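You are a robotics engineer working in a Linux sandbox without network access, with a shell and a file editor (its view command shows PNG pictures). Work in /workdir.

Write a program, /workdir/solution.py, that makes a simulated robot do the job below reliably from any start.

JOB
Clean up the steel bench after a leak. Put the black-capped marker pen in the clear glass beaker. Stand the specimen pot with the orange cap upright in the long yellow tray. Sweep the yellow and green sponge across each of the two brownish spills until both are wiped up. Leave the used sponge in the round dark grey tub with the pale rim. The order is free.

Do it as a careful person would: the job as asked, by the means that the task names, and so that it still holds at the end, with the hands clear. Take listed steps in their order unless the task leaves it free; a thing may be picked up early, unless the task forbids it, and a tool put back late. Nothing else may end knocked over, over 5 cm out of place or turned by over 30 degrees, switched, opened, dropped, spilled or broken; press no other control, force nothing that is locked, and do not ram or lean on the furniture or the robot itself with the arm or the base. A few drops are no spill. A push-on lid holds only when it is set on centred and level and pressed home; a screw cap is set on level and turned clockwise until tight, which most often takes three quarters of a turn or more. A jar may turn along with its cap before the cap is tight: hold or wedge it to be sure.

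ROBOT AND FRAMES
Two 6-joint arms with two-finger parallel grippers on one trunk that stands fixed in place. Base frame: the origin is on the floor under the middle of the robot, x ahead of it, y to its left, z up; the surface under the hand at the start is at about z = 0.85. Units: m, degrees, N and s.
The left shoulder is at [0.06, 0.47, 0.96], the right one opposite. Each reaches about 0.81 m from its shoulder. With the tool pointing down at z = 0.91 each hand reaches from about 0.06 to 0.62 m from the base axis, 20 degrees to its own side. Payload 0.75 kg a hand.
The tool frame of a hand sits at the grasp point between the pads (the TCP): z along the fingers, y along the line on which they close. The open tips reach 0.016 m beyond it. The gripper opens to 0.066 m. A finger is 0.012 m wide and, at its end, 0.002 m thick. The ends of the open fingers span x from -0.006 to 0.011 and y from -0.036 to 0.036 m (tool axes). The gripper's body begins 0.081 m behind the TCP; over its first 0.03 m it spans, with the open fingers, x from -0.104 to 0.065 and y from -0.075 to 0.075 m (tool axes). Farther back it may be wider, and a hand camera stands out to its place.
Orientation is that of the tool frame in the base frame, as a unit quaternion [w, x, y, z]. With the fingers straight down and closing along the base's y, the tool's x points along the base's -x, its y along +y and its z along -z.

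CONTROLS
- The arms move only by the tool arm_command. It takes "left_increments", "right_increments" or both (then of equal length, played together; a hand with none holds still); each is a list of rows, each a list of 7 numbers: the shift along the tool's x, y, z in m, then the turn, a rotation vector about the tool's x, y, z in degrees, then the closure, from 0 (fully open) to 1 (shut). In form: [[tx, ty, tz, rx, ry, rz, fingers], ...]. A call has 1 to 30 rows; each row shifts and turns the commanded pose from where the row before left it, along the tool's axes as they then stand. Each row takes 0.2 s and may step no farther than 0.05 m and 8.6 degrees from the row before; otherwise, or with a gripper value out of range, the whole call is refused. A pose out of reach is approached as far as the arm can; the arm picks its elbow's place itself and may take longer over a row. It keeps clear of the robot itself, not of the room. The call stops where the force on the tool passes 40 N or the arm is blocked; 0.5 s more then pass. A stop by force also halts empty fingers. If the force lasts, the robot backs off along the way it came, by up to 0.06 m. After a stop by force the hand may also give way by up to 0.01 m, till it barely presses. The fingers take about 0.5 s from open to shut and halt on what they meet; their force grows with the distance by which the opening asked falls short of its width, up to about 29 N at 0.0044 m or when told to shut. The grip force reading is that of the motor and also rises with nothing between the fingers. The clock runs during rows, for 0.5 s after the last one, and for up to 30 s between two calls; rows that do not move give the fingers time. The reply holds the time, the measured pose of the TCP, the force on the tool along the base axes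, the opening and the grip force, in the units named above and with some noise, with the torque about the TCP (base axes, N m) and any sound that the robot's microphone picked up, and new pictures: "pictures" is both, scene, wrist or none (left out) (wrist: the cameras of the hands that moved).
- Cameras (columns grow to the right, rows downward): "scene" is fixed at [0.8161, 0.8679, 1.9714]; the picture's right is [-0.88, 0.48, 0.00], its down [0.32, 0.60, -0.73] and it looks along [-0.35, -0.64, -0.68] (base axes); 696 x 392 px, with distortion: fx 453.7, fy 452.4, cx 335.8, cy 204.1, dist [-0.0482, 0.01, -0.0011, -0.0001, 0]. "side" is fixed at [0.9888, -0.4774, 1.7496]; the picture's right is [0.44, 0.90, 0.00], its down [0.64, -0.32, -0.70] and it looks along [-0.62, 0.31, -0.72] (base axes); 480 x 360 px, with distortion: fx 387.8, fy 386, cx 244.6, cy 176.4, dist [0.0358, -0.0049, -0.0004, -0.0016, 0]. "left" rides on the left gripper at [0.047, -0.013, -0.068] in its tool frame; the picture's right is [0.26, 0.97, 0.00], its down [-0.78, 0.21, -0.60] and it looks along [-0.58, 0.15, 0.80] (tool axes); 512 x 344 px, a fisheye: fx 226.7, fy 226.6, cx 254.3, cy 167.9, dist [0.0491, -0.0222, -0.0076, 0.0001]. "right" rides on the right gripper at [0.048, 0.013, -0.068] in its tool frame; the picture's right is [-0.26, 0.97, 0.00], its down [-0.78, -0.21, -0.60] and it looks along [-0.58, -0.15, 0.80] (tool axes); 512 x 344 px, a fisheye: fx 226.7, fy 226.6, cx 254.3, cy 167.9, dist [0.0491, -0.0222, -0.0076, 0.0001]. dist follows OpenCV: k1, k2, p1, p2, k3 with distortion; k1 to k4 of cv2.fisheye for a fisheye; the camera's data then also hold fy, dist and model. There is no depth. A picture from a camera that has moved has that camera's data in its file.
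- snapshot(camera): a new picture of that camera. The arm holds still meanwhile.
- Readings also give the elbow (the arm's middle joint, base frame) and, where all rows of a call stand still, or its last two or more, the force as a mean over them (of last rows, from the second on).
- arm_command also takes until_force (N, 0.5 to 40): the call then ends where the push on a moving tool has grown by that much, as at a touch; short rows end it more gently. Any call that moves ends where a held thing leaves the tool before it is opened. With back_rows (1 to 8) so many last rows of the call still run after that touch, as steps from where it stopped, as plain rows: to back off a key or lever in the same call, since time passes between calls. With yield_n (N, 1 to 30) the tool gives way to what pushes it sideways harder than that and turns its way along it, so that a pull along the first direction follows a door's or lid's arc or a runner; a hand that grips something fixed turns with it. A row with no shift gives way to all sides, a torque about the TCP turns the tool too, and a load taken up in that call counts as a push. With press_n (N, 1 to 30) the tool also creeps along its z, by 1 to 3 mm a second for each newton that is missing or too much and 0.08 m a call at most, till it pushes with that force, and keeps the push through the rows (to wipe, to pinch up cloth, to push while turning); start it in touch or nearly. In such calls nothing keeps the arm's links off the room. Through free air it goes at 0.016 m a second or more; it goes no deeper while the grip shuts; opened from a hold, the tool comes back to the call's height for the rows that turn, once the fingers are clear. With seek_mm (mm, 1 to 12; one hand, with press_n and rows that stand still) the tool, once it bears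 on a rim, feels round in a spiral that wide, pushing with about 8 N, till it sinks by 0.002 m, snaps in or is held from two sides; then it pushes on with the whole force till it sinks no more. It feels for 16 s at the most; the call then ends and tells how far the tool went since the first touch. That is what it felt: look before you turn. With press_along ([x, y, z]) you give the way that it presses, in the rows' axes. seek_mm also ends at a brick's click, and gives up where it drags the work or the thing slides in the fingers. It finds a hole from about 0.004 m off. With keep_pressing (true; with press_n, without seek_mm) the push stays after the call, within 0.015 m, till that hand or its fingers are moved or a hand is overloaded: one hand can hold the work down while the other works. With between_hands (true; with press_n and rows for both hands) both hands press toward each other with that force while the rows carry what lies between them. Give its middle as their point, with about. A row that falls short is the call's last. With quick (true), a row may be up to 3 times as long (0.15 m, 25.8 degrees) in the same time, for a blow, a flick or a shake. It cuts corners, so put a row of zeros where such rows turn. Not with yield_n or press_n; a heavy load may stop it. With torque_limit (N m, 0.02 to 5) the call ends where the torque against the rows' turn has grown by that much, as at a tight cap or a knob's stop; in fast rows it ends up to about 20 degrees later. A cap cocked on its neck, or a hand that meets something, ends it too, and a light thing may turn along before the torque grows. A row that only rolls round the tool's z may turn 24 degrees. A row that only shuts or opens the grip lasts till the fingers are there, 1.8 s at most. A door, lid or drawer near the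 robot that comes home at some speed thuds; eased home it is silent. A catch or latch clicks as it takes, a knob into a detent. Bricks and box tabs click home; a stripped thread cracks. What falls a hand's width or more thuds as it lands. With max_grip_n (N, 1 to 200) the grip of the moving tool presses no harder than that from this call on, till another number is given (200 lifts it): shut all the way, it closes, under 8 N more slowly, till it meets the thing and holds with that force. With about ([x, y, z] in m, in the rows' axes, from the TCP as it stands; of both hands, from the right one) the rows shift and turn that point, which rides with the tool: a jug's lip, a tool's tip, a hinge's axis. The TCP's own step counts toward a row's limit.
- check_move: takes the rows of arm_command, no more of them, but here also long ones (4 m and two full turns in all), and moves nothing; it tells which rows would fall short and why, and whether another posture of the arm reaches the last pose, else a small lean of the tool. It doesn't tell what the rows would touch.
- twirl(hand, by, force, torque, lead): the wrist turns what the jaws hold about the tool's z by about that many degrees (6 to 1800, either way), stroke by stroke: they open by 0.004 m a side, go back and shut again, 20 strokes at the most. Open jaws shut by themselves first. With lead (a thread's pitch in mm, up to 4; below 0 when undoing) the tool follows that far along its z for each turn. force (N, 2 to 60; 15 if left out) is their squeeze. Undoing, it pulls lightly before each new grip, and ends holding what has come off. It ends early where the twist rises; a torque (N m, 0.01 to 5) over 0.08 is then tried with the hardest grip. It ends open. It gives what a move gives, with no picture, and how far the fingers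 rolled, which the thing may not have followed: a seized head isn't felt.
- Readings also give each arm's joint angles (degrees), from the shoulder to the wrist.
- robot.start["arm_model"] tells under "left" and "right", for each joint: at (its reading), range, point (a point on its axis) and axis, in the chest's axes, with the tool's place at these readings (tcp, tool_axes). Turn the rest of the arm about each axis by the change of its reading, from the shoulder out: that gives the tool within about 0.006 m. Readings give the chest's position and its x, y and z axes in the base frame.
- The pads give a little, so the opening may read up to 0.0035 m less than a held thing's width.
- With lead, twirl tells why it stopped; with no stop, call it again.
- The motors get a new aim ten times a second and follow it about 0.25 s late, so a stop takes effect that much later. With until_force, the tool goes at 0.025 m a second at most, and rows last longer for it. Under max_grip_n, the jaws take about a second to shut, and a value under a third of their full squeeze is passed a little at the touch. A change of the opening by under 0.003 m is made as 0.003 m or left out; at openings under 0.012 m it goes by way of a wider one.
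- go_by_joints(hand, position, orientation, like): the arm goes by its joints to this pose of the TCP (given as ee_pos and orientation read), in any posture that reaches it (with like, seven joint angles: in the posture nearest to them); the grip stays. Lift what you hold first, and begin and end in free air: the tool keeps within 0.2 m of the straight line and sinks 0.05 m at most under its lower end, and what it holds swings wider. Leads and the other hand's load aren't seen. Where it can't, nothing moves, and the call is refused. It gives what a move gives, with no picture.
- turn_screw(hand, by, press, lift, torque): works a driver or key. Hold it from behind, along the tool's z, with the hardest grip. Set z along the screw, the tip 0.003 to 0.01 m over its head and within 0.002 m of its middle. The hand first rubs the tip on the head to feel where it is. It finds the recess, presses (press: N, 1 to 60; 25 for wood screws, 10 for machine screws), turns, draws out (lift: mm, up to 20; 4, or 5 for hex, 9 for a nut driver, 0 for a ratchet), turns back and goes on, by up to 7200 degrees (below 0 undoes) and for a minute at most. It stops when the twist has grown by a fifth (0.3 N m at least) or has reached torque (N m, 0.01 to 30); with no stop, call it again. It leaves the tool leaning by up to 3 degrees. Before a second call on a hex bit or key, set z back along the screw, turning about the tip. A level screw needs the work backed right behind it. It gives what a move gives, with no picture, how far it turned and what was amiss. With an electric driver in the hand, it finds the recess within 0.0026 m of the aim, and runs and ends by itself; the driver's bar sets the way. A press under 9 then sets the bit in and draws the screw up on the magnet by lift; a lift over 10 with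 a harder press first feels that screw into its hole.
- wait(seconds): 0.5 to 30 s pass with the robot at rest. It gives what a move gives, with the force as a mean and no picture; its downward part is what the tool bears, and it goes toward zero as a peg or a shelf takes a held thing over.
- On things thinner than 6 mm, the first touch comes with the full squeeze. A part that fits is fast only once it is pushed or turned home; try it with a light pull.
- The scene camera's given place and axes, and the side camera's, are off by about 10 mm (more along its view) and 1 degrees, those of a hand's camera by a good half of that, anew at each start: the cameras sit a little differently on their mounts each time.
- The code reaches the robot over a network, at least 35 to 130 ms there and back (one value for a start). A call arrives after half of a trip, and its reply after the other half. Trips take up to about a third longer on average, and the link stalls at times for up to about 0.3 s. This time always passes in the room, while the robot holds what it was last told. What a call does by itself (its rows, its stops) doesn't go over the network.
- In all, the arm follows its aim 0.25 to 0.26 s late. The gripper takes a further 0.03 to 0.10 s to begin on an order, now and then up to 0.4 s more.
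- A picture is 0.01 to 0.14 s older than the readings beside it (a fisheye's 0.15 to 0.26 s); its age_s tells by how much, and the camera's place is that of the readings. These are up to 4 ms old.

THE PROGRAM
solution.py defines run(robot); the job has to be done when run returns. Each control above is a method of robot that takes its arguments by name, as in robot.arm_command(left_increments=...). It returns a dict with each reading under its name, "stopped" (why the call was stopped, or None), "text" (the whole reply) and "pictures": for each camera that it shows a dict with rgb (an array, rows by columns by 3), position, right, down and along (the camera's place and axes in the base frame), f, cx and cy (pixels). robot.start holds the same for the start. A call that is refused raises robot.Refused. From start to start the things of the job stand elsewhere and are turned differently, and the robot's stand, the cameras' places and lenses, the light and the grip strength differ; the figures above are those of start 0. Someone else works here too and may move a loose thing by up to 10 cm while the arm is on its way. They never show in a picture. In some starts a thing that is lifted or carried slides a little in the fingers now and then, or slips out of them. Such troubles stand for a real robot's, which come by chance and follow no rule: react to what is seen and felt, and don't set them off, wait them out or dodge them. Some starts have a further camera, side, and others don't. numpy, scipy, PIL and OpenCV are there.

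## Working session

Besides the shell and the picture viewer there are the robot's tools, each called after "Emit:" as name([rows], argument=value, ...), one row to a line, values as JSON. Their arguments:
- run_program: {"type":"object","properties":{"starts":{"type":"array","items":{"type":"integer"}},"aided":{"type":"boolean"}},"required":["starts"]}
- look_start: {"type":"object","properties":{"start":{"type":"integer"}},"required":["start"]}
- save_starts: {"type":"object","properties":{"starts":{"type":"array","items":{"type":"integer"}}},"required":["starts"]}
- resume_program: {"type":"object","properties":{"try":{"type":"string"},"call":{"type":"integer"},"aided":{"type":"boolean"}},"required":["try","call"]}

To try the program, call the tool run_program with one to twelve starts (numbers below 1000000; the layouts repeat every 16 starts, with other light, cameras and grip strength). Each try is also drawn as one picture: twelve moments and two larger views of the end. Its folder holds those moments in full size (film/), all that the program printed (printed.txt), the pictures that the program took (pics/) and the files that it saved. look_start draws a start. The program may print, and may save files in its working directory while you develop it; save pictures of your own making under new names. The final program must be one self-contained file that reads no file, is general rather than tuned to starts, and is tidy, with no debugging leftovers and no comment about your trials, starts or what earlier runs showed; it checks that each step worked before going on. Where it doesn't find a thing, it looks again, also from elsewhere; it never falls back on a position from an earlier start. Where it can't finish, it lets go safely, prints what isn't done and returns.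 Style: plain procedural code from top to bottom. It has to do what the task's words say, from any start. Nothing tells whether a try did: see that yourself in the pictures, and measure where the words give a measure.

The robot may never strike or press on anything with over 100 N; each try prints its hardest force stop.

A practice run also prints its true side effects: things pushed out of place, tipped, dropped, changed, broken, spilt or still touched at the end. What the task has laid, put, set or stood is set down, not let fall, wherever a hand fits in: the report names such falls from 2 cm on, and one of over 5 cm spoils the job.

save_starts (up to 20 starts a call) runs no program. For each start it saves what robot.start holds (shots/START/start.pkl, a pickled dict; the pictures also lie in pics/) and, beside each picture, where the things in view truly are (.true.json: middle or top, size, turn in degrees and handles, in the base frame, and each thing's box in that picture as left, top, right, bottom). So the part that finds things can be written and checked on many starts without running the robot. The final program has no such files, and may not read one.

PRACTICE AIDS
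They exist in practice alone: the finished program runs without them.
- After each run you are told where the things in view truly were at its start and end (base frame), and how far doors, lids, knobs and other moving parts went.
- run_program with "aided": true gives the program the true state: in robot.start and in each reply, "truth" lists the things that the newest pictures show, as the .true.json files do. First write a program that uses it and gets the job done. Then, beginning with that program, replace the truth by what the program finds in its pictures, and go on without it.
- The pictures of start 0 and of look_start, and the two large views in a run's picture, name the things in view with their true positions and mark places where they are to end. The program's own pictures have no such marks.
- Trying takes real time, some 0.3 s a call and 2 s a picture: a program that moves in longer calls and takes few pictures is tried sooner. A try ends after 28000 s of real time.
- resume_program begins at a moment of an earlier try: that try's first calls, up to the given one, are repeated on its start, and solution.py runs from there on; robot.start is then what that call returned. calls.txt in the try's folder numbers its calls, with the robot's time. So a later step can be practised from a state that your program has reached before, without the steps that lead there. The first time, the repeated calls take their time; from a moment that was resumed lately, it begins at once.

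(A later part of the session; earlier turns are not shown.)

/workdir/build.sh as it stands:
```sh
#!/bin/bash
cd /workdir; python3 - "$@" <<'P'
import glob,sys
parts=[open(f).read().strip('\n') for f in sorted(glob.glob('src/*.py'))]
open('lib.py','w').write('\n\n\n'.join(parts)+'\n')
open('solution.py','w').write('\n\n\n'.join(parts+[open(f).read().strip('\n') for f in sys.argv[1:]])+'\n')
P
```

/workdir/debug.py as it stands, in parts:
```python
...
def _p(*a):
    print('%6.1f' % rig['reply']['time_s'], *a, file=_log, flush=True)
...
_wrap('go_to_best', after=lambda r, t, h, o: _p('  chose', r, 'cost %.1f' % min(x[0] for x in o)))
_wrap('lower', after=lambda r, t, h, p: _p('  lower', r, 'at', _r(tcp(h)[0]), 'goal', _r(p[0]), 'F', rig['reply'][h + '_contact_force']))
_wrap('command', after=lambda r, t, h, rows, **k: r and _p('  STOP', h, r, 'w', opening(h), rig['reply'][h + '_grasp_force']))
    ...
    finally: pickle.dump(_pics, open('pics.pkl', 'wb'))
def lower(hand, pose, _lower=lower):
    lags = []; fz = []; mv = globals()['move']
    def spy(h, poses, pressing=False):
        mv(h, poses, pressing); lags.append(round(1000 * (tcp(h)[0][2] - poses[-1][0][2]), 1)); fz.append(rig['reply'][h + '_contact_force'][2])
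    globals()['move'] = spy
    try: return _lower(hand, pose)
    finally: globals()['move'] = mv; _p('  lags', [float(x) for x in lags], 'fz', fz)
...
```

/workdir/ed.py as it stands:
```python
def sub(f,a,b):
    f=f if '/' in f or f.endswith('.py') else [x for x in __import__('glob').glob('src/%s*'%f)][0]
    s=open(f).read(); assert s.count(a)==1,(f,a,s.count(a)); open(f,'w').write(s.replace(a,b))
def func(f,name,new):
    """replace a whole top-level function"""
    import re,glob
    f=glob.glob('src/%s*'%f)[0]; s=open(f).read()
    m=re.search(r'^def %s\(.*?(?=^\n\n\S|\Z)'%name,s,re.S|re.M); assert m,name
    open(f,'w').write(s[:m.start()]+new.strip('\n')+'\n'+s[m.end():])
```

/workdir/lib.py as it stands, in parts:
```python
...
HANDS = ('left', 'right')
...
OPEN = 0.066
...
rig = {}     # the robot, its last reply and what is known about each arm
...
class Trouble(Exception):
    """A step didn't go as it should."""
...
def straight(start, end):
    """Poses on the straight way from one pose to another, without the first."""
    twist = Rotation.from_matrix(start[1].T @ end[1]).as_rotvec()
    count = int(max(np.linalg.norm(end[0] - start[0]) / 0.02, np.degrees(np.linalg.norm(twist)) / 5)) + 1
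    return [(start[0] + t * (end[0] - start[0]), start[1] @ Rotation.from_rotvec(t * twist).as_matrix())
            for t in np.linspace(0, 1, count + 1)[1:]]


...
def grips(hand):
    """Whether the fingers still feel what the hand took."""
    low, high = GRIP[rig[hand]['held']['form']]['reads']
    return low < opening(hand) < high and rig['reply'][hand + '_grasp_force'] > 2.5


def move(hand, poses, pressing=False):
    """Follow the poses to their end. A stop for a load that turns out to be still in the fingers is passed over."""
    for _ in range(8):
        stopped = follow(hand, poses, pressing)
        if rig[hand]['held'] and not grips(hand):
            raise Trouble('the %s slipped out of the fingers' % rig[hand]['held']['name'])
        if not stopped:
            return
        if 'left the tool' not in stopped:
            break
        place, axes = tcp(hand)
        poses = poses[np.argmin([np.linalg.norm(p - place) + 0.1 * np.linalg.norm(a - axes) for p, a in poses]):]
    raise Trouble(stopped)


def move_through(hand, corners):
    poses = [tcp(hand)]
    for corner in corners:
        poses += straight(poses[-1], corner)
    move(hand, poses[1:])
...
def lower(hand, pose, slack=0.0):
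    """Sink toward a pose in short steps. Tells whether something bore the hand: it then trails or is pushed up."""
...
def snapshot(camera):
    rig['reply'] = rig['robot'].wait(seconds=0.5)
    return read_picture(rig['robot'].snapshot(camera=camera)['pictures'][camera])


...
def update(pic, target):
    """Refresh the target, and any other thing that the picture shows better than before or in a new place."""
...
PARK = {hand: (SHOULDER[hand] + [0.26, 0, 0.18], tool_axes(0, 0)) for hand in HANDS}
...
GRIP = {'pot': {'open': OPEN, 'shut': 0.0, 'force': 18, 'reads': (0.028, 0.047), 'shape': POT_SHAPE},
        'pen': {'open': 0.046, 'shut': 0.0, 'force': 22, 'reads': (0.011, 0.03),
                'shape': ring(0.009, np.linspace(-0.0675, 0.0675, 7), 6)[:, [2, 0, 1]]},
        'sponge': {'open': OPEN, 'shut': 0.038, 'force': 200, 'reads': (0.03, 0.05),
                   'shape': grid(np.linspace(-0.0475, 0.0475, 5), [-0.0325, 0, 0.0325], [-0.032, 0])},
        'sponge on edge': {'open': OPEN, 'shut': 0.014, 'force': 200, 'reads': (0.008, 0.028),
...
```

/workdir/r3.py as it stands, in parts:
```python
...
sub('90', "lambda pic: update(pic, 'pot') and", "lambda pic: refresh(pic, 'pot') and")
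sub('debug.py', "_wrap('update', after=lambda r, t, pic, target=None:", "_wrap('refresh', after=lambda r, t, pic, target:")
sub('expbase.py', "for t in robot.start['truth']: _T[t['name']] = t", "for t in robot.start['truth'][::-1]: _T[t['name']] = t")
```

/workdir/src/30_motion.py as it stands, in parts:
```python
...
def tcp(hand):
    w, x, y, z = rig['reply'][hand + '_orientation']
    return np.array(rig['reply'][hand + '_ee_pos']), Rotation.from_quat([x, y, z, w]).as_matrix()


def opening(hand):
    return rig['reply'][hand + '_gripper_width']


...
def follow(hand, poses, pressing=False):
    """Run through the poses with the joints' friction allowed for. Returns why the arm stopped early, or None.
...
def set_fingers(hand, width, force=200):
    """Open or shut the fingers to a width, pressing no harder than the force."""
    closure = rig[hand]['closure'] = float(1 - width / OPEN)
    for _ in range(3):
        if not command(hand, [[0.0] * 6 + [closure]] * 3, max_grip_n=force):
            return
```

View /workdir/v/a.png

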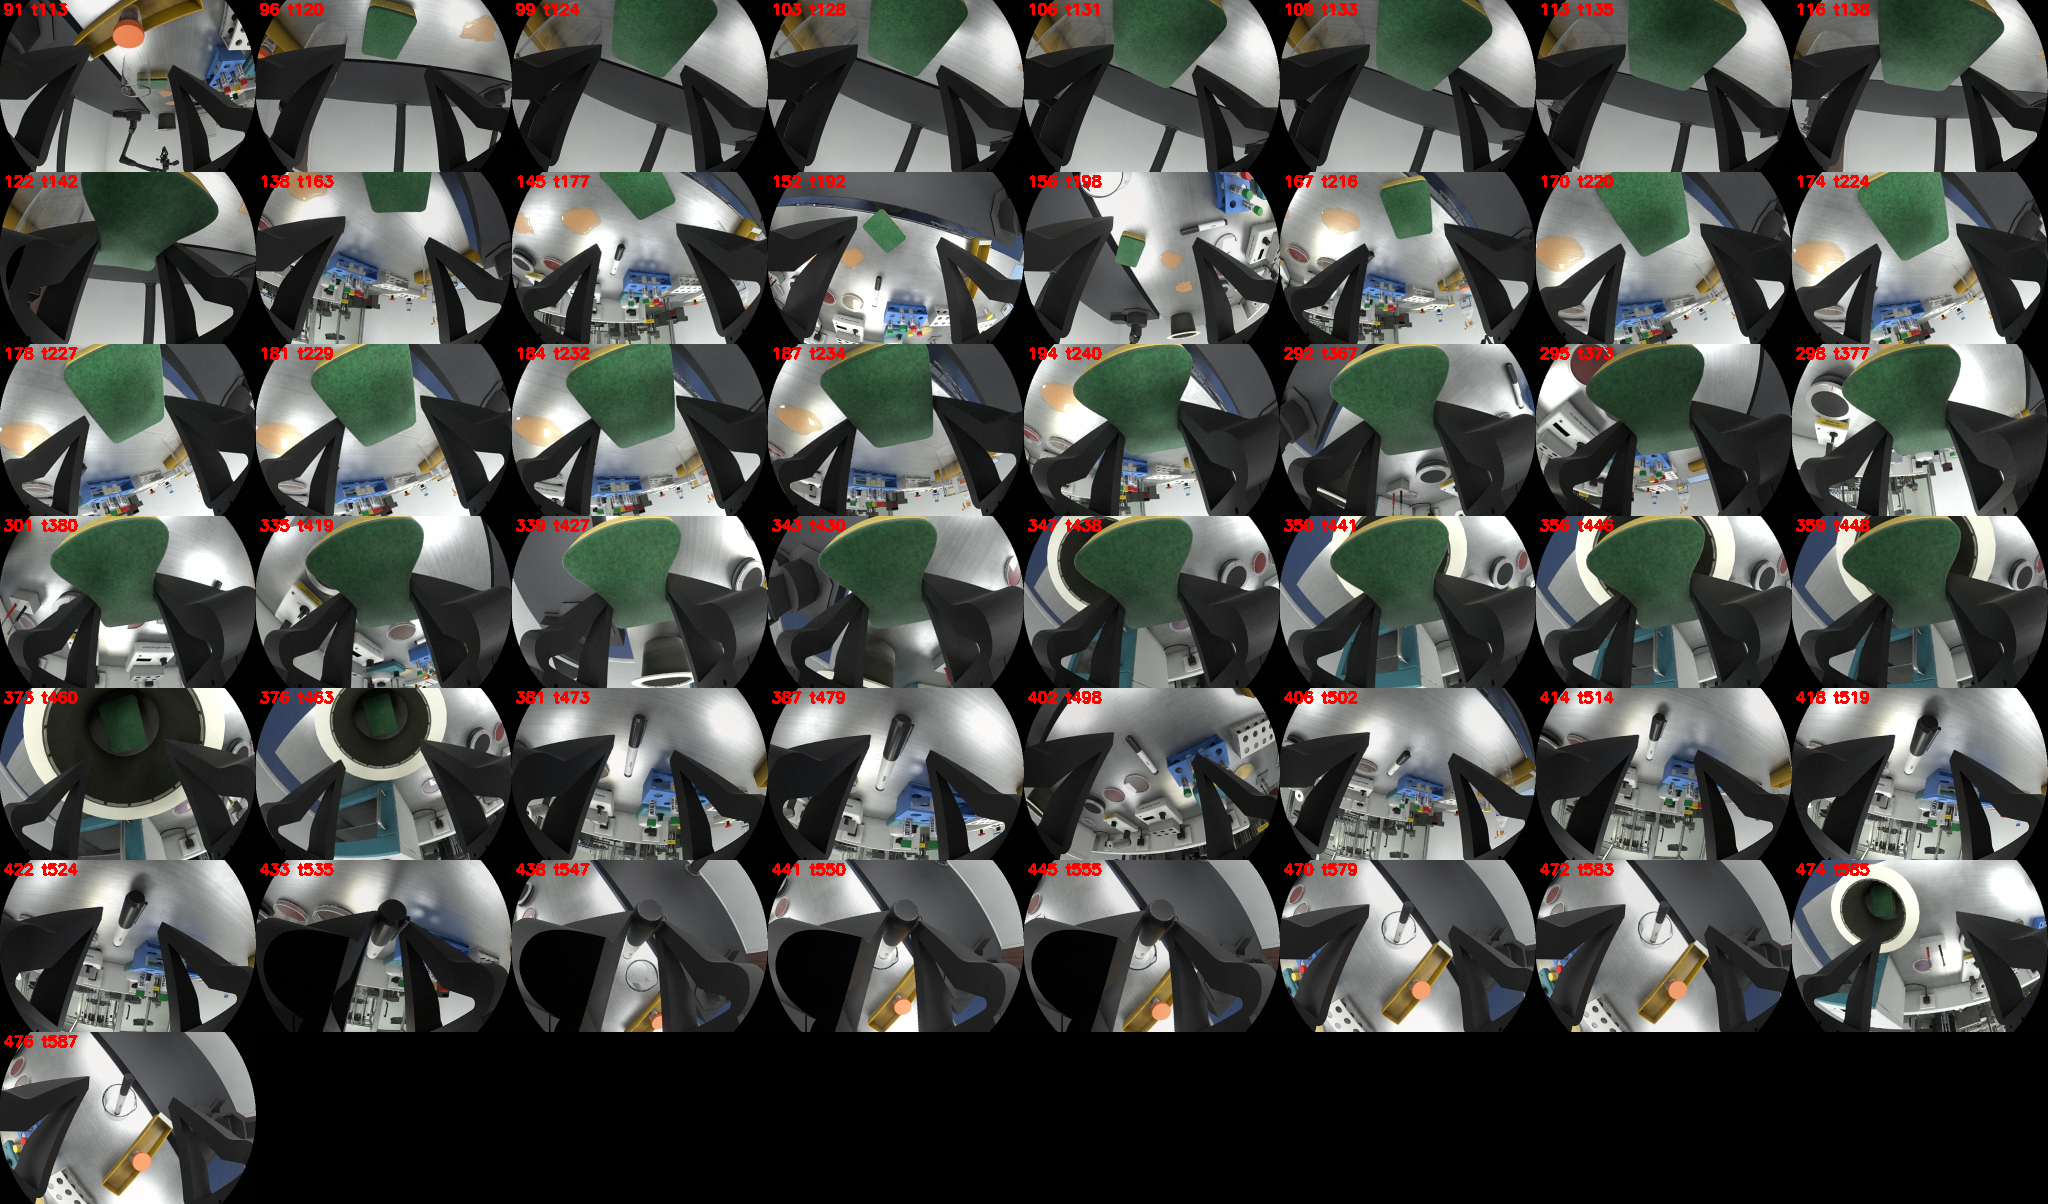

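```bash
cd /workdir && awk '$2>238 && $2<450' runs/046_start106/calls.txt | awk '{printf "%s:%s%s ", $1,$2,($4=="arm_command"?"":substr($4,1,1))}'; echo; grep -c "STOP" runs/03[1-9]*/log.txt runs/04[0-3]*/log.txt | grep -v ":0"; grep -h "STOP" runs/03[1-9]*/log.txt runs/04[0-3]*/log.txt | cut -c1-75,130-200 | head -70
```

```text
165:238.9 166:240.0w 167:240.1s 168:241.8 169:243.8 170:246.1 171:247.8 172:249.2 173:250.9 174:252.0 175:252.7 176:253.7 177:255.2 178:256.2 179:257.3 180:258.6 181:260.4 182:261.8 183:263.8 184:265.9 185:267.9 186:268.9 187:270.0 188:271.4 189:271.9 190:273.6 191:275.1 192:276.4 193:277.3 194:278.9 195:280.9 196:282.4 197:284.1 198:285.3 199:285.9 200:287.5 201:288.7 202:289.8 203:290.4 204:291.9 205:293.8 206:295.3 207:296.5 208:297.8 209:299.8 210:300.9 211:302.6 212:303.8 213:305.3 214:306.9 215:308.3 216:309.2 217:310.4 218:311.7 219:313.1 220:314.1 221:315.5 222:316.1 223:317.9 224:319.4 225:320.9 226:322.7 227:324.0 228:325.1 229:326.4 230:327.2 231:329.0 232:329.8 233:330.6 234:331.4 235:332.2 236:334.7 237:337.0 238:339.2 239:341.4 240:342.4 241:343.5 242:344.3 243:345.1 244:346.0 245:347.4 246:348.2 247:349.0 248:349.8 249:350.6 250:353.5 251:355.9 252:358.3 253:360.7 254:361.9 255:365.6 256:366.8w 257:366.9s 258:371.9 259:373.0w 260:373.1s 261:375.4 262:376.5w 263:376.6s 264:379.1 265:380.2w 266:380.3s 267:382.0 268:382.9 269:383.7 270:384.5 271:385.3 272:386.1 273:387.0 274:387.8 275:388.7 276:389.5 277:391.9 278:394.2 279:396.4 280:398.6 281:399.6 282:400.7 283:401.5 284:402.3 285:403.1 286:404.0 287:404.8 288:405.6 289:406.4 290:407.2 291:409.4 292:411.2 293:413.0 294:414.8 295:415.9 296:418.0 297:419.1w 298:419.2s 299:424.8 300:426.0 301:427.1w 302:427.2s 303:429.3 304:430.4w 305:430.5s 306:435.1 307:436.6 308:437.7w 309:437.8s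 310:439.6 311:440.7w 312:440.8s 313:442.1 314:443.0 315:443.8 316:444.7 317:445.8w 318:445.9s 319:446.9 320:448.0w 321:448.1s 
runs/031_start34/log.txt:1
runs/031_start35/log.txt:2
runs/031_start36/log.txt:2
runs/031_start37/log.txt:13
runs/031_start38/log.txt:1
runs/032_start39/log.txt:1
runs/032_start40/log.txt:1
runs/032_start41/log.txt:1
runs/032_start42/log.txt:2
runs/032_start43/log.txt:4
runs/032_start44/log.txt:2
runs/033_start45/log.txt:1
runs/033_start46/log.txt:2
runs/033_start47/log.txt:3
runs/033_start49/log.txt:2
runs/034_start51/log.txt:6
runs/034_start53/log.txt:1
runs/034_start54/log.txt:2
runs/034_start55/log.txt:3
runs/034_start56/log.txt:2
runs/035_start54/log.txt:2
runs/035_start57/log.txt:10
runs/035_start58/log.txt:8
runs/035_start59/log.txt:1
runs/041_start76/log.txt:2
runs/041_start79/log.txt:2
runs/041_start81/log.txt:2
runs/041_start82/log.txt:5
runs/043_start86/log.txt:2
runs/043_start87/log.txt:4
runs/043_start88/log.txt:1
 407.3   STOP right stopped in row 7 (right hand): the held thing left the 405 7.2
 140.8   STOP left stopped in row 1 (left hand): the held thing left the to8 8.1
 189.8   STOP right stopped in row 2 (right hand): the held thing left the 376 6.9
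 284.1   STOP left stopped in row 3 (left hand): the held thing left the to4 6.1
 335.9   STOP right stopped in row 3 (right hand): the held thing left the 388 6.9
 270.4   STOP left stopped in row 2 (left hand): the held thing left the to3 10.0
 285.7   STOP left stopped in row 1 (left hand): the held thing left the to6 6.6
 287.4   STOP left stopped in row 1 (left hand): the held thing left the to4 6.1
 291.2   STOP left stopped in row 7 (left hand): the held thing left the to4 6.6
 294.5   STOP left stopped in row 6 (left hand): the held thing left the to8 7.5
 299.7   STOP left stopped in row 1 (left hand): the held thing left the to6 6.7
 300.6   STOP left stopped in row 1 (left hand): the held thing left the to6 6.6
 311.4   STOP left stopped in row 1 (left hand): the held thing left the to6 7.1
 313.0   STOP left stopped in row 1 (left hand): the held thing left the to4 5.9
 316.5   STOP left stopped in row 5 (left hand): the held thing left the to4 6.2
 320.1   STOP left stopped in row 5 (left hand): the held thing left the to4 6.6
 321.7   STOP left stopped in row 3 (left hand): the held thing left the to8 7.2
 392.4   STOP right stopped in row 2 (right hand): the held thing left the 377 7.8
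 266.2   STOP right stopped in row 3 (right hand): the held thing left the 393 7.5
 294.1   STOP right stopped in row 2 (right hand): the held thing left the 374 7.7
 216.6   STOP right stopped in row 3 (right hand): the held thing left the 39 6.8
 161.0   STOP left stopped in row 3 (left hand): the held thing left the to6.2
 152.6   STOP left stopped in row 1 (left hand): the held thing left the to7 8.0
 208.5   STOP right stopped in row 1 (right hand): the held thing left the 367 7.8
 249.1   STOP left stopped in row 3 (left hand): the held thing left the to5 10.1
 356.8   STOP right stopped in row 2 (right hand): the held thing left the 386 7.4
 359.7   STOP right stopped in row 3 (right hand): the held thing left the 393 5.8
 379.5   STOP right stopped in row 4 (right hand): the held thing left the 391 7.4
 167.5   STOP left stopped in row 1 (left hand): the held thing left the to1 7.0
 314.2   STOP right stopped in row 2 (right hand): the held thing left the 377 7.4
 314.3   STOP right stopped in row 3 (right hand): the held thing left the 397 6.3
 259.5   STOP left stopped in row 3 (left hand): the held thing left the to1 7.0
 379.9   STOP right stopped in row 3 (right hand): the held thing left the 391 7.0
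 156.2   STOP left stopped in row 3 (left hand): the held thing left the to3 7.6
 224.4   STOP right stopped in row 2 (right hand): the held thing left the 386 6.7
 225.6   STOP right stopped in row 2 (right hand): the held thing left the 393 6.2
 271.6   STOP left stopped in row 2 (left hand): the held thing left the to6 7.0
 327.5   STOP right stopped in row 1 (right hand): the held thing left the 372 7.6
 159.7   STOP left stopped in row 3 (left hand): the held thing left the to4 5.8
 190.9   STOP left stopped in row 3 (left hand): the held thing left the to4 6.7
 248.8   STOP right stopped in row 3 (right hand): the held thing left the 388 6.2
 249.2   STOP right stopped in row 1 (right hand): the held thing left the 396 6.1
 275.6   STOP right stopped in row 2 (right hand): the held thing left the 394 6.1
 293.1   STOP right stopped in row 3 (right hand): the held thing left the 394 6.0
 237.3   STOP right stopped in row 3 (right hand): the held thing left the 399 7.2
 306.1   STOP left stopped in row 2 (left hand): the held thing left the to2 6.9
 358.7   STOP right stopped in row 1 (right hand): the held thing left the 371 7.3
 262.5   STOP right stopped in row 2 (right hand): the held thing left the 369 5.7
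 342.2   STOP left stopped in row 2 (left hand): the held thing left the to5 6.9
 388.4   STOP right stopped in row 2 (right hand): the held thing left the 378 7.5
 140.5   STOP left stopped in row 2 (left hand): the held thing left the to8 8.2
 195.0   STOP right stopped in row 2 (right hand): the held thing left the 387 6.9
 239.0   STOP left stopped in row 1 (left hand): the held thing left the to1 7.7
 289.1   STOP right stopped in row 2 (right hand): the held thing left the 368 7.5
 223.2   STOP left stopped in row 3 (left hand): the held thing left the to5 6.4
 241.6   STOP left stopped in row 5 (left hand): the held thing left the to6 6.9
 248.2   STOP left stopped in row 2 (left hand): the held thing left the to4 5.7
 340.8   STOP right stopped in row 3 (right hand): the held thing left the 387 6.5
 343.7   STOP right stopped in row 3 (right hand): the held thing left the 394 5.8
 366.5   STOP right stopped in row 2 (right hand): the held thing left the 395 6.0
 385.9   STOP right stopped in row 2 (right hand): the held thing left the 395 6.3
 404.0   STOP right stopped in row 1 (right hand): the held thing left the 396 6.4
 440.9   STOP right stopped in row 1 (right hand): the held thing left the 396 6.5
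 452.2   STOP right stopped in row 1 (right hand): the held thing left the 387 7.3
 140.4   STOP left stopped in row 2 (left hand): the held thing left the to1 7.8
 196.8   STOP right stopped in row 2 (right hand): the held thing left the 379 7.5
 212.6   STOP right stopped in row 1 (right hand): the held thing left the 396 5.6
 213.7   STOP right stopped in row 2 (right hand): the held thing left the 389 7.6
 269.5   STOP right stopped in row 4 (right hand): the held thing left the 389 7.2
 291.0   STOP right stopped in row 5 (right hand): the held thing left the 389 6.8
```

```bash
cd /workdir && cat expbase.py | head -40; cat > exp.py <<'E'
def run(robot):
    rig.update(robot=robot, reply=robot.start, shunned=[], handled=set(), chosen=PARK['left'], surveys=0)
    for hand in HANDS:
        rig[hand] = {'lag': np.array([0, -0.3, -0.2, 0, -0.4, 0]), 'closure': 0.0, 'held': None, 'mount': (np.zeros(3), np.eye(3)), 'measured': False}
    h = 'right'; rig[h]['closure'] = 1 - 0.038 / OPEN
    print(tcp(h)[0], opening(h), rig['reply'][h + '_grasp_force'])
    base = (np.r_[tcp(h)[0][:2], max(tcp(h)[0][2], 0.93)], tcp(h)[1])
    for w in (0.038, 0.035, 0.038, 0.032):
        if w != 0.038 or 'x' in rig: set_fingers(h, w)
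        rig['x'] = 1; out = []
        for k in range(10):
            goal = (base[0] + [0, 0.03 * (-1) ** k, 0.02 * (k % 3)], base[1])
            s = follow(h, straight(tcp(h), goal))
            out.append('%s %.1f/%.1f' % (s[8:17] if s else '-', 1000 * opening(h), rig['reply'][h + '_grasp_force']))
        print(w, out)
        robot.snapshot(camera=h)
E
./build.sh exp.py
```

```text
NAMES={'sponge':'sponge','pot':'specimen pot','pen':'marker pen','beaker':'lab beaker','tray':'drip tray','tub':'waste tub'}
def setup(robot, hands=HANDS):
    rig.update(robot=robot, reply=robot.start, shunned=[], handled=set(), chosen=PARK['left'], surveys=0)
    for hand in HANDS:
        rig[hand] = {'lag': np.array([0, -0.3, -0.2, 0, -0.4, 0]), 'closure': 0.0, 'held': None, 'mount': (np.zeros(3), np.eye(3)), 'measured': False}
    world.clear(); world.update(spills=[], wiped=0)
    for t in robot.start['truth'][::-1]: _T[t['name']] = t
    for n, tn in NAMES.items():
        t = _T[tn]; c = t.get('centre') or t['top']
        world[n] = {'form': n, 'centre': np.r_[c[:2], HEIGHT[n]], 'yaw': t.get('yaw', 0.0) * (n in SYMMETRY), 'doubt': 0.01}
    world['rack'] = {'form': 'rack', 'centre': np.r_[world['pot']['centre'][:2] + [0.28, 0.3], 0.9], 'yaw': 90, 'doubt': 0.001}
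    world['front'] = world['pot']['centre'][0] + 0.02
    pics = []
    for h in hands:
        SURVEY[h] = SURVEY[h][:3 if h == 'right' else 2]
        pics += sweep(h)
    agree('sponge', pics)
    world['spills'] = find_spills(pics)
    return pics
def truth(name):
    r = rig['robot'].snapshot(camera='scene')
    return [(t.get('centre'), t.get('yaw')) for t in r['truth'] if t['name'] == NAMES[name]]
def state(h): return 'tcp %s w %.4f g %.1f F %s' % (_r(tcp(h)[0]), opening(h), rig['reply'][h + '_grasp_force'], rig['reply'][h + '_contact_force'])
def run(robot):
    try: experiment(robot)
    finally: pickle.dump(_pics, open('pics.pkl', 'wb'))
def bare(robot):
    rig.update(robot=robot, reply=robot.start, shunned=[], handled=set(), chosen=PARK['left'], surveys=0)
    for hand in HANDS:
        rig[hand] = {'lag': np.array([0, -0.3, -0.2, 0, -0.4, 0]), 'closure': 0.0, 'held': None, 'mount': (np.zeros(3), np.eye(3)), 'measured': False}
    world.clear(); world.update(spills=[], wiped=0)
def corners(h):
    r = rig['robot'].snapshot(camera='scene')
    place, axes = tcp(h)
    heading = heading_and_lean(axes)[0]
    for t in r['truth']:
        if t['name'] == 'sponge':
            c = np.array(t['corners'] + [t['centre']])
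            return 'z %.3f top %.3f ' % (t['centre'][2], t['top_z']) + str(np.round(1000 * (c - place) @ turn(2, heading)).astype(int).tolist()).replace(' ', '')
_wrap('sponge_clings', after=lambda r, t, h: _p('  truly', corners(h)))
```

Emit:
resume_program(try="046_start106", call=184)

```text
start 106: the program ran to its end; ended at 328 s after 49 calls; force stops 0; side effects: sponge is still touched; sponge was laid on the spill, not wiped over it; picture: runs/048_start106/film.png
truly, at the start (base frame, m): marker pen middle [0.458, 0.051, 0.859], turned -179.0 degrees; lab beaker middle [0.286, 0.232, 0.897], turned -60.0 degrees; specimen pot middle [0.255, -0.13, 0.884], turned 90.0 degrees; drip tray top [0.31, 0.363, 0.854], turned 16.0 degrees; sponge middle [0.31, 0.125, 0.866]; waste tub middle [0.333, -0.574, 0.92], turned 56.0 degrees; pot cap middle [0.255, -0.13, 0.915], turned 90.0 degrees; tube cap middle [0.517, 0.152, 0.948], turned -99.0 degrees; tube cap middle [0.517, 0.188, 0.948], turned -110.0 degrees; tube cap middle [0.553, 0.116, 0.948], turned -66.0 degrees; tube cap middle [0.553, 0.188, 0.948], turned -77.0 degrees; sample tube middle [0.517, 0.152, 0.903], turned -99.0 degrees; sample tube middle [0.517, 0.188, 0.903], turned -110.0 degrees; tube cap middle [0.553, 0.224, 0.948], turned -88.0 degrees; petri dish lid middle [0.54, -0.15, 0.861], turned -90.0 degrees; turntable disc middle [0.54, -0.29, 0.877], turned to 0.0 degrees (shut 0.0, open 360.0)
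truly, at the end (base frame, m): marker pen middle [0.458, 0.051, 0.859], turned -179.0 degrees; lab beaker middle [0.286, 0.232, 0.897], turned -60.0 degrees; specimen pot middle [0.318, 0.366, 0.888], turned 42.0 degrees; drip tray top [0.31, 0.363, 0.854], turned 16.0 degrees; sponge middle [0.311, -0.088, 0.914]; waste tub middle [0.333, -0.574, 0.92], turned 56.0 degrees; petri dish lid middle [0.535, -0.035, 0.861], turned -65.0 degrees; chocolate agar dish middle [0.535, -0.035, 0.857], turned -65.0 degrees; pot cap middle [0.318, 0.366, 0.919], turned 42.0 degrees; petri dish lid middle [0.54, -0.15, 0.861], turned -90.0 degrees; blood agar dish middle [0.54, -0.15, 0.857], turned -90.0 degrees; yellow drip tray middle [0.308, 0.363, 0.871], turned 16.0 degrees; turntable disc middle [0.54, -0.29, 0.877], turned to 0.0 degrees (shut 0.0, open 360.0); plate turntable middle [0.54, -0.29, 0.86], turned -90.0 degrees; tube cap middle [0.517, 0.152, 0.948], turned -99.0 degrees; tube cap middle [0.553, 0.116, 0.948], turned -66.0 degrees
truly, parts that move: turntable disc turns from 0 (shut) to 360 (open) degrees: 0 at the start, 0 to 0 on the way, 0 at the end; incubator switch turns from 0 (shut) to 90 (open) degrees: 0 at the start, 0 to 0 on the way, 0 at the end
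[ 0.307  -0.0521  0.8928] 0.0368 6.8
0.038 ['in row 3  38.7/5.8', 'in row 2  39.7/6.1', 'in row 2  38.7/6.0', 'in row 1  39.7/6.2', 'in row 1  38.7/6.4', '- 39.0/5.3', 'in row 2  38.7/5.9', 'in row 1  39.0/5.7', 'in row 2  39.7/6.1', 'in row 3  38.7/6.2']
0.035 ['- 33.9/7.6', '- 33.9/7.4', '- 33.9/7.6', '- 33.9/7.4', '- 33.9/7.2', '- 33.9/7.4', '- 33.9/7.7', '- 33.9/7.7', '- 33.9/7.8', '- 33.9/7.3']
0.038 ['- 38.7/6.7', '- 38.7/5.8', '- 38.7/6.4', '- 38.7/6.5', '- 38.7/6.3', '- 38.7/6.1', '- 38.7/6.0', '- 38.7/6.1', '- 38.7/6.3', '- 38.7/6.0']
0.032 ['- 31.4/8.6', '- 31.4/8.7', '- 31.4/8.4', '- 31.4/8.9', '- 31.4/8.2', '- 31.4/8.8', '- 31.4/7.8', '- 31.4/8.3', '- 31.4/8.3', '- 31.4/8.2']
```

```bash
cd /workdir && python3 - <<'E'
from ed import *
func('30','move','''
def move(hand, poses, pressing=False):
    """Follow the poses to their end. A stop for a load that turns out to be still in the fingers is passed over."""
    held = rig[hand]['held']
    for count in range(9):
        stopped = follow(hand, poses, pressing)
        if held and not grips(hand):
            raise Trouble('the %s slipped out of the fingers' % held['name'])
        if not stopped:
            return
        if 'left the tool' not in stopped:
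            break
        if count % 3 == 1 and held and held['form'] == 'sponge':     # seat the fingers anew in the foam
            set_fingers(hand, GRIP['sponge']['shut'] - 0.0035)
            set_fingers(hand, GRIP['sponge']['shut'])
        place, axes = tcp(hand)
        poses = poses[np.argmin([np.linalg.norm(p - place) + 0.1 * np.linalg.norm(a - axes) for p, a in poses]):]
    raise Trouble(stopped)
''')
sub('debug.py',"after=lambda r, t, h, p: _p('  lower'","after=lambda r, t, h, p, *a, **k: _p('  lower'")
sub('debug.py',"def lower(hand, pose, _lower=lower):","def lower(hand, pose, slack=0.0, _lower=lower):")
sub('debug.py',"return _lower(hand, pose)","return _lower(hand, pose, slack)")
E
./build.sh debug.py; python3 -c "import solution" ; rm -f log.txt; diff <(cat lib_v2.py) lib.py
```

```text
187c187,188
<     for _ in range(8):
---
>     held = rig[hand]['held']
>     for count in range(9):
189,190c190,191
<         if rig[hand]['held'] and not grips(hand):
<             raise Trouble('the %s slipped out of the fingers' % rig[hand]['held']['name'])
---
>         if held and not grips(hand):
>             raise Trouble('the %s slipped out of the fingers' % held['name'])
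194a196,198
>         if count % 3 == 1 and held and held['form'] == 'sponge':     # seat the fingers anew in the foam
>             set_fingers(hand, GRIP['sponge']['shut'] - 0.0035)
>             set_fingers(hand, GRIP['sponge']['shut'])
219c223
< def lower(hand, pose):
---
> def lower(hand, pose, slack=0.0):
222c226
<     trail = 0.0048 if held and held['name'] != 'sponge' else 0.0035
---
>     trail = slack + (0.0048 if held and held['name'] != 'sponge' else 0.0035)
403,404c407,408
<     foam = cv2.morphologyEx(np.uint8(colour_score(pic, 'foam') > 0.55), cv2.MORPH_CLOSE, np.ones((13, 13), np.uint8))
<     labels = cv2.connectedComponents(foam)[1]
---
>     foam = (colour_score(pic, 'foam') > 0.55) | (expected & (colour_score(pic, 'green') > 0.1))
>     labels = cv2.connectedComponents(cv2.morphologyEx(np.uint8(foam), cv2.MORPH_CLOSE, np.ones((13, 13), np.uint8)))[1]
572c576
< TUB_MOUTH = ring(0.076)
---
> TUB_MOUTH = ring(0.08)
605a610,613
>         elif colour == 'shade':     # thin pale streaks are filled in
>             disc = cv2.getStructuringElement(cv2.MORPH_ELLIPSE, (9, 9) if pic['hand'] else (3, 3))
>             score = np.float32(ramp(value / np.percentile(value, 95), 0.74, 0.45))
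>             score = cv2.morphologyEx(score, cv2.MORPH_CLOSE, disc)
657c665
<     """A top view averaged over a window, which is given on OFFSETS."""
---
>     """A top view averaged over a window of cells."""
662c670,671
<     radius = np.linalg.norm(OFFSETS, axis=-1)
---
>     steps = CELL * np.arange(-int(outer / CELL), int(outer / CELL) + 1)
>     radius = np.hypot(steps, steps[:, None])
821a831,836
> def unlike_tub(pic, fit):
>     """Whether the picture shows that the mouth is not dark there, or that the ring round it is not pale."""
>     shade = colour_score(pic, 'shade')
>     return mean_inside(pic, shade, fit, ring(0.069)) < 0.7 or mean_inside(pic, shade, fit, ring(0.094)) > 0.3
> 
> 
824,831c839,845
<     dark = np.float32(ramp(pic['rgb'].max(-1), 150, 70))
<     view = top_view(pic, dark, HEIGHT['tub'])[0]
<     mask = cv2.morphologyEx(np.uint8(view > 0.5), cv2.MORPH_OPEN, np.ones((7, 7), np.uint8))
<     seeds = [(p['middle'], 0) for p in patches(mask, 0.005, 0.025)] + last_place('tub')
<     fits = [fit_resting(pic, 'tub', dark, outline_of(TUB_MOUTH), middle, 0, reaches=spans) for middle, _ in seeds
<             for spans in ([(40, 20, 10, 5, 3), (20, 10, 5, 3)] if pic['hand'] else [(8, 4, 2)])]
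<     return [f for f in fits
<             if mean_inside(pic, dark, f, ring(0.092)) < 0.3 and mean_inside(pic, dark, f, ring(0.069)) > 0.7]
---
>     shade = colour_score(pic, 'shade')
>     view = top_view(pic, 2 * shade - 1, HEIGHT['tub'])[0]
>     match = np.minimum(mean_over_ring(view, 0.06, 0.076), -mean_over_ring(view, 0.084, 0.1))
>     seeds = [(MAP_XY[cell], 0) for cell in peaks(match, 3)] + last_place('tub')
>     fits = [fit_resting(pic, 'tub', shade, outline_of(TUB_MOUTH), *seed, reaches=spans) for seed in seeds
>             for spans in ([(40, 20, 10, 5, 3), (20, 10, 5, 3)] if pic['hand'] else [(10, 6, 4, 2)])]
>     return [f for f in fits if not unlike_tub(pic, f)]
850c864
< SURE = {'rack': 0.6, 'tub': 0.7, 'tray': 0.7, 'beaker': 0.78, 'pot': 0.9, 'lying pot': 0.78, 'sponge': 0.85,
---
> SURE = {'rack': 0.6, 'tub': 0.75, 'tray': 0.7, 'beaker': 0.78, 'pot': 0.9, 'lying pot': 0.78, 'sponge': 0.85,
889c903,904
<             convincing = margin > 0 and fit['in_view'] > 0.8 and not (old and apart(old, fit) > 0.14)
---
>             enough = {'tub': 0.22 if old else 0.45}.get(name, 0.8)
>             convincing = margin > 0 and fit['in_view'] > enough and not (old and apart(old, fit) > 0.14)
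901,902c916,917
<     """Place a thing where most of the pictures put it."""
<     world.pop(name, None)
---
>     """Place a thing where most of the pictures put it. A vessel that none shows is kept in mind as an obstacle."""
>     old = world.pop(name, None)
910a926,931
>     elif old and name in RIMS:
>         world[name] = dict(old, lost=True)
> 
> 
> def is_missing(name):
>     return name not in world or world[name].get('lost', False)
939c960
<     if 'pen' not in world or world['pen'].get('lost'):     # then it may be sticking out of the beaker
---
>     if is_missing('pen'):     # then it may be sticking out of the beaker
940a962,964
>     for name in filter(is_missing, RIMS):     # it may be anywhere round its last place
>         top, radius, half = sizes[name]
>         sizes[name] = top, radius + 0.08, half
1112c1136
<         point = np.r_[world[name]['centre'][:2], BENCH]
---
>         point = np.r_[world[name]['centre'][:2], HEIGHT['tub'] - 0.05 if name == 'tub' else BENCH]
1117c1141
<     if name not in world and rig['surveys'] < 5:
---
>     if is_missing(name) and rig['surveys'] < 8:
1119c1143,1144
<     if name not in world:
---
>     if is_missing(name):
>         empty_hands()     # a load hides much from the hand's camera, so the next search is made without it
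1125c1150
<     if name not in world or world[name].get('lost'):
---
>     if is_missing(name):
1160a1186,1190
> def may_be_hidden(hand, pic, name):
>     """Whether a vessel that a picture fails to show can still be in its place, behind the load and the fingers."""
>     return rim_is_hidden(hand, name) and not (name == 'tub' and unlike_tub(pic, dict(world[name], axes=np.eye(3))))
> 
> 
1183c1213
<         if not update(pic, name) and not (held and rim_is_hidden(hand, name)):
---
>         if not update(pic, name) and not (held and may_be_hidden(hand, pic, name)):
1771c1801,1802
<     move_through(hand, [shifted(path[2], up=0.02)])
---
>     if lower(hand, shifted(path[2], up=0.02), slack=0.002):
>         raise missed('tub')
```

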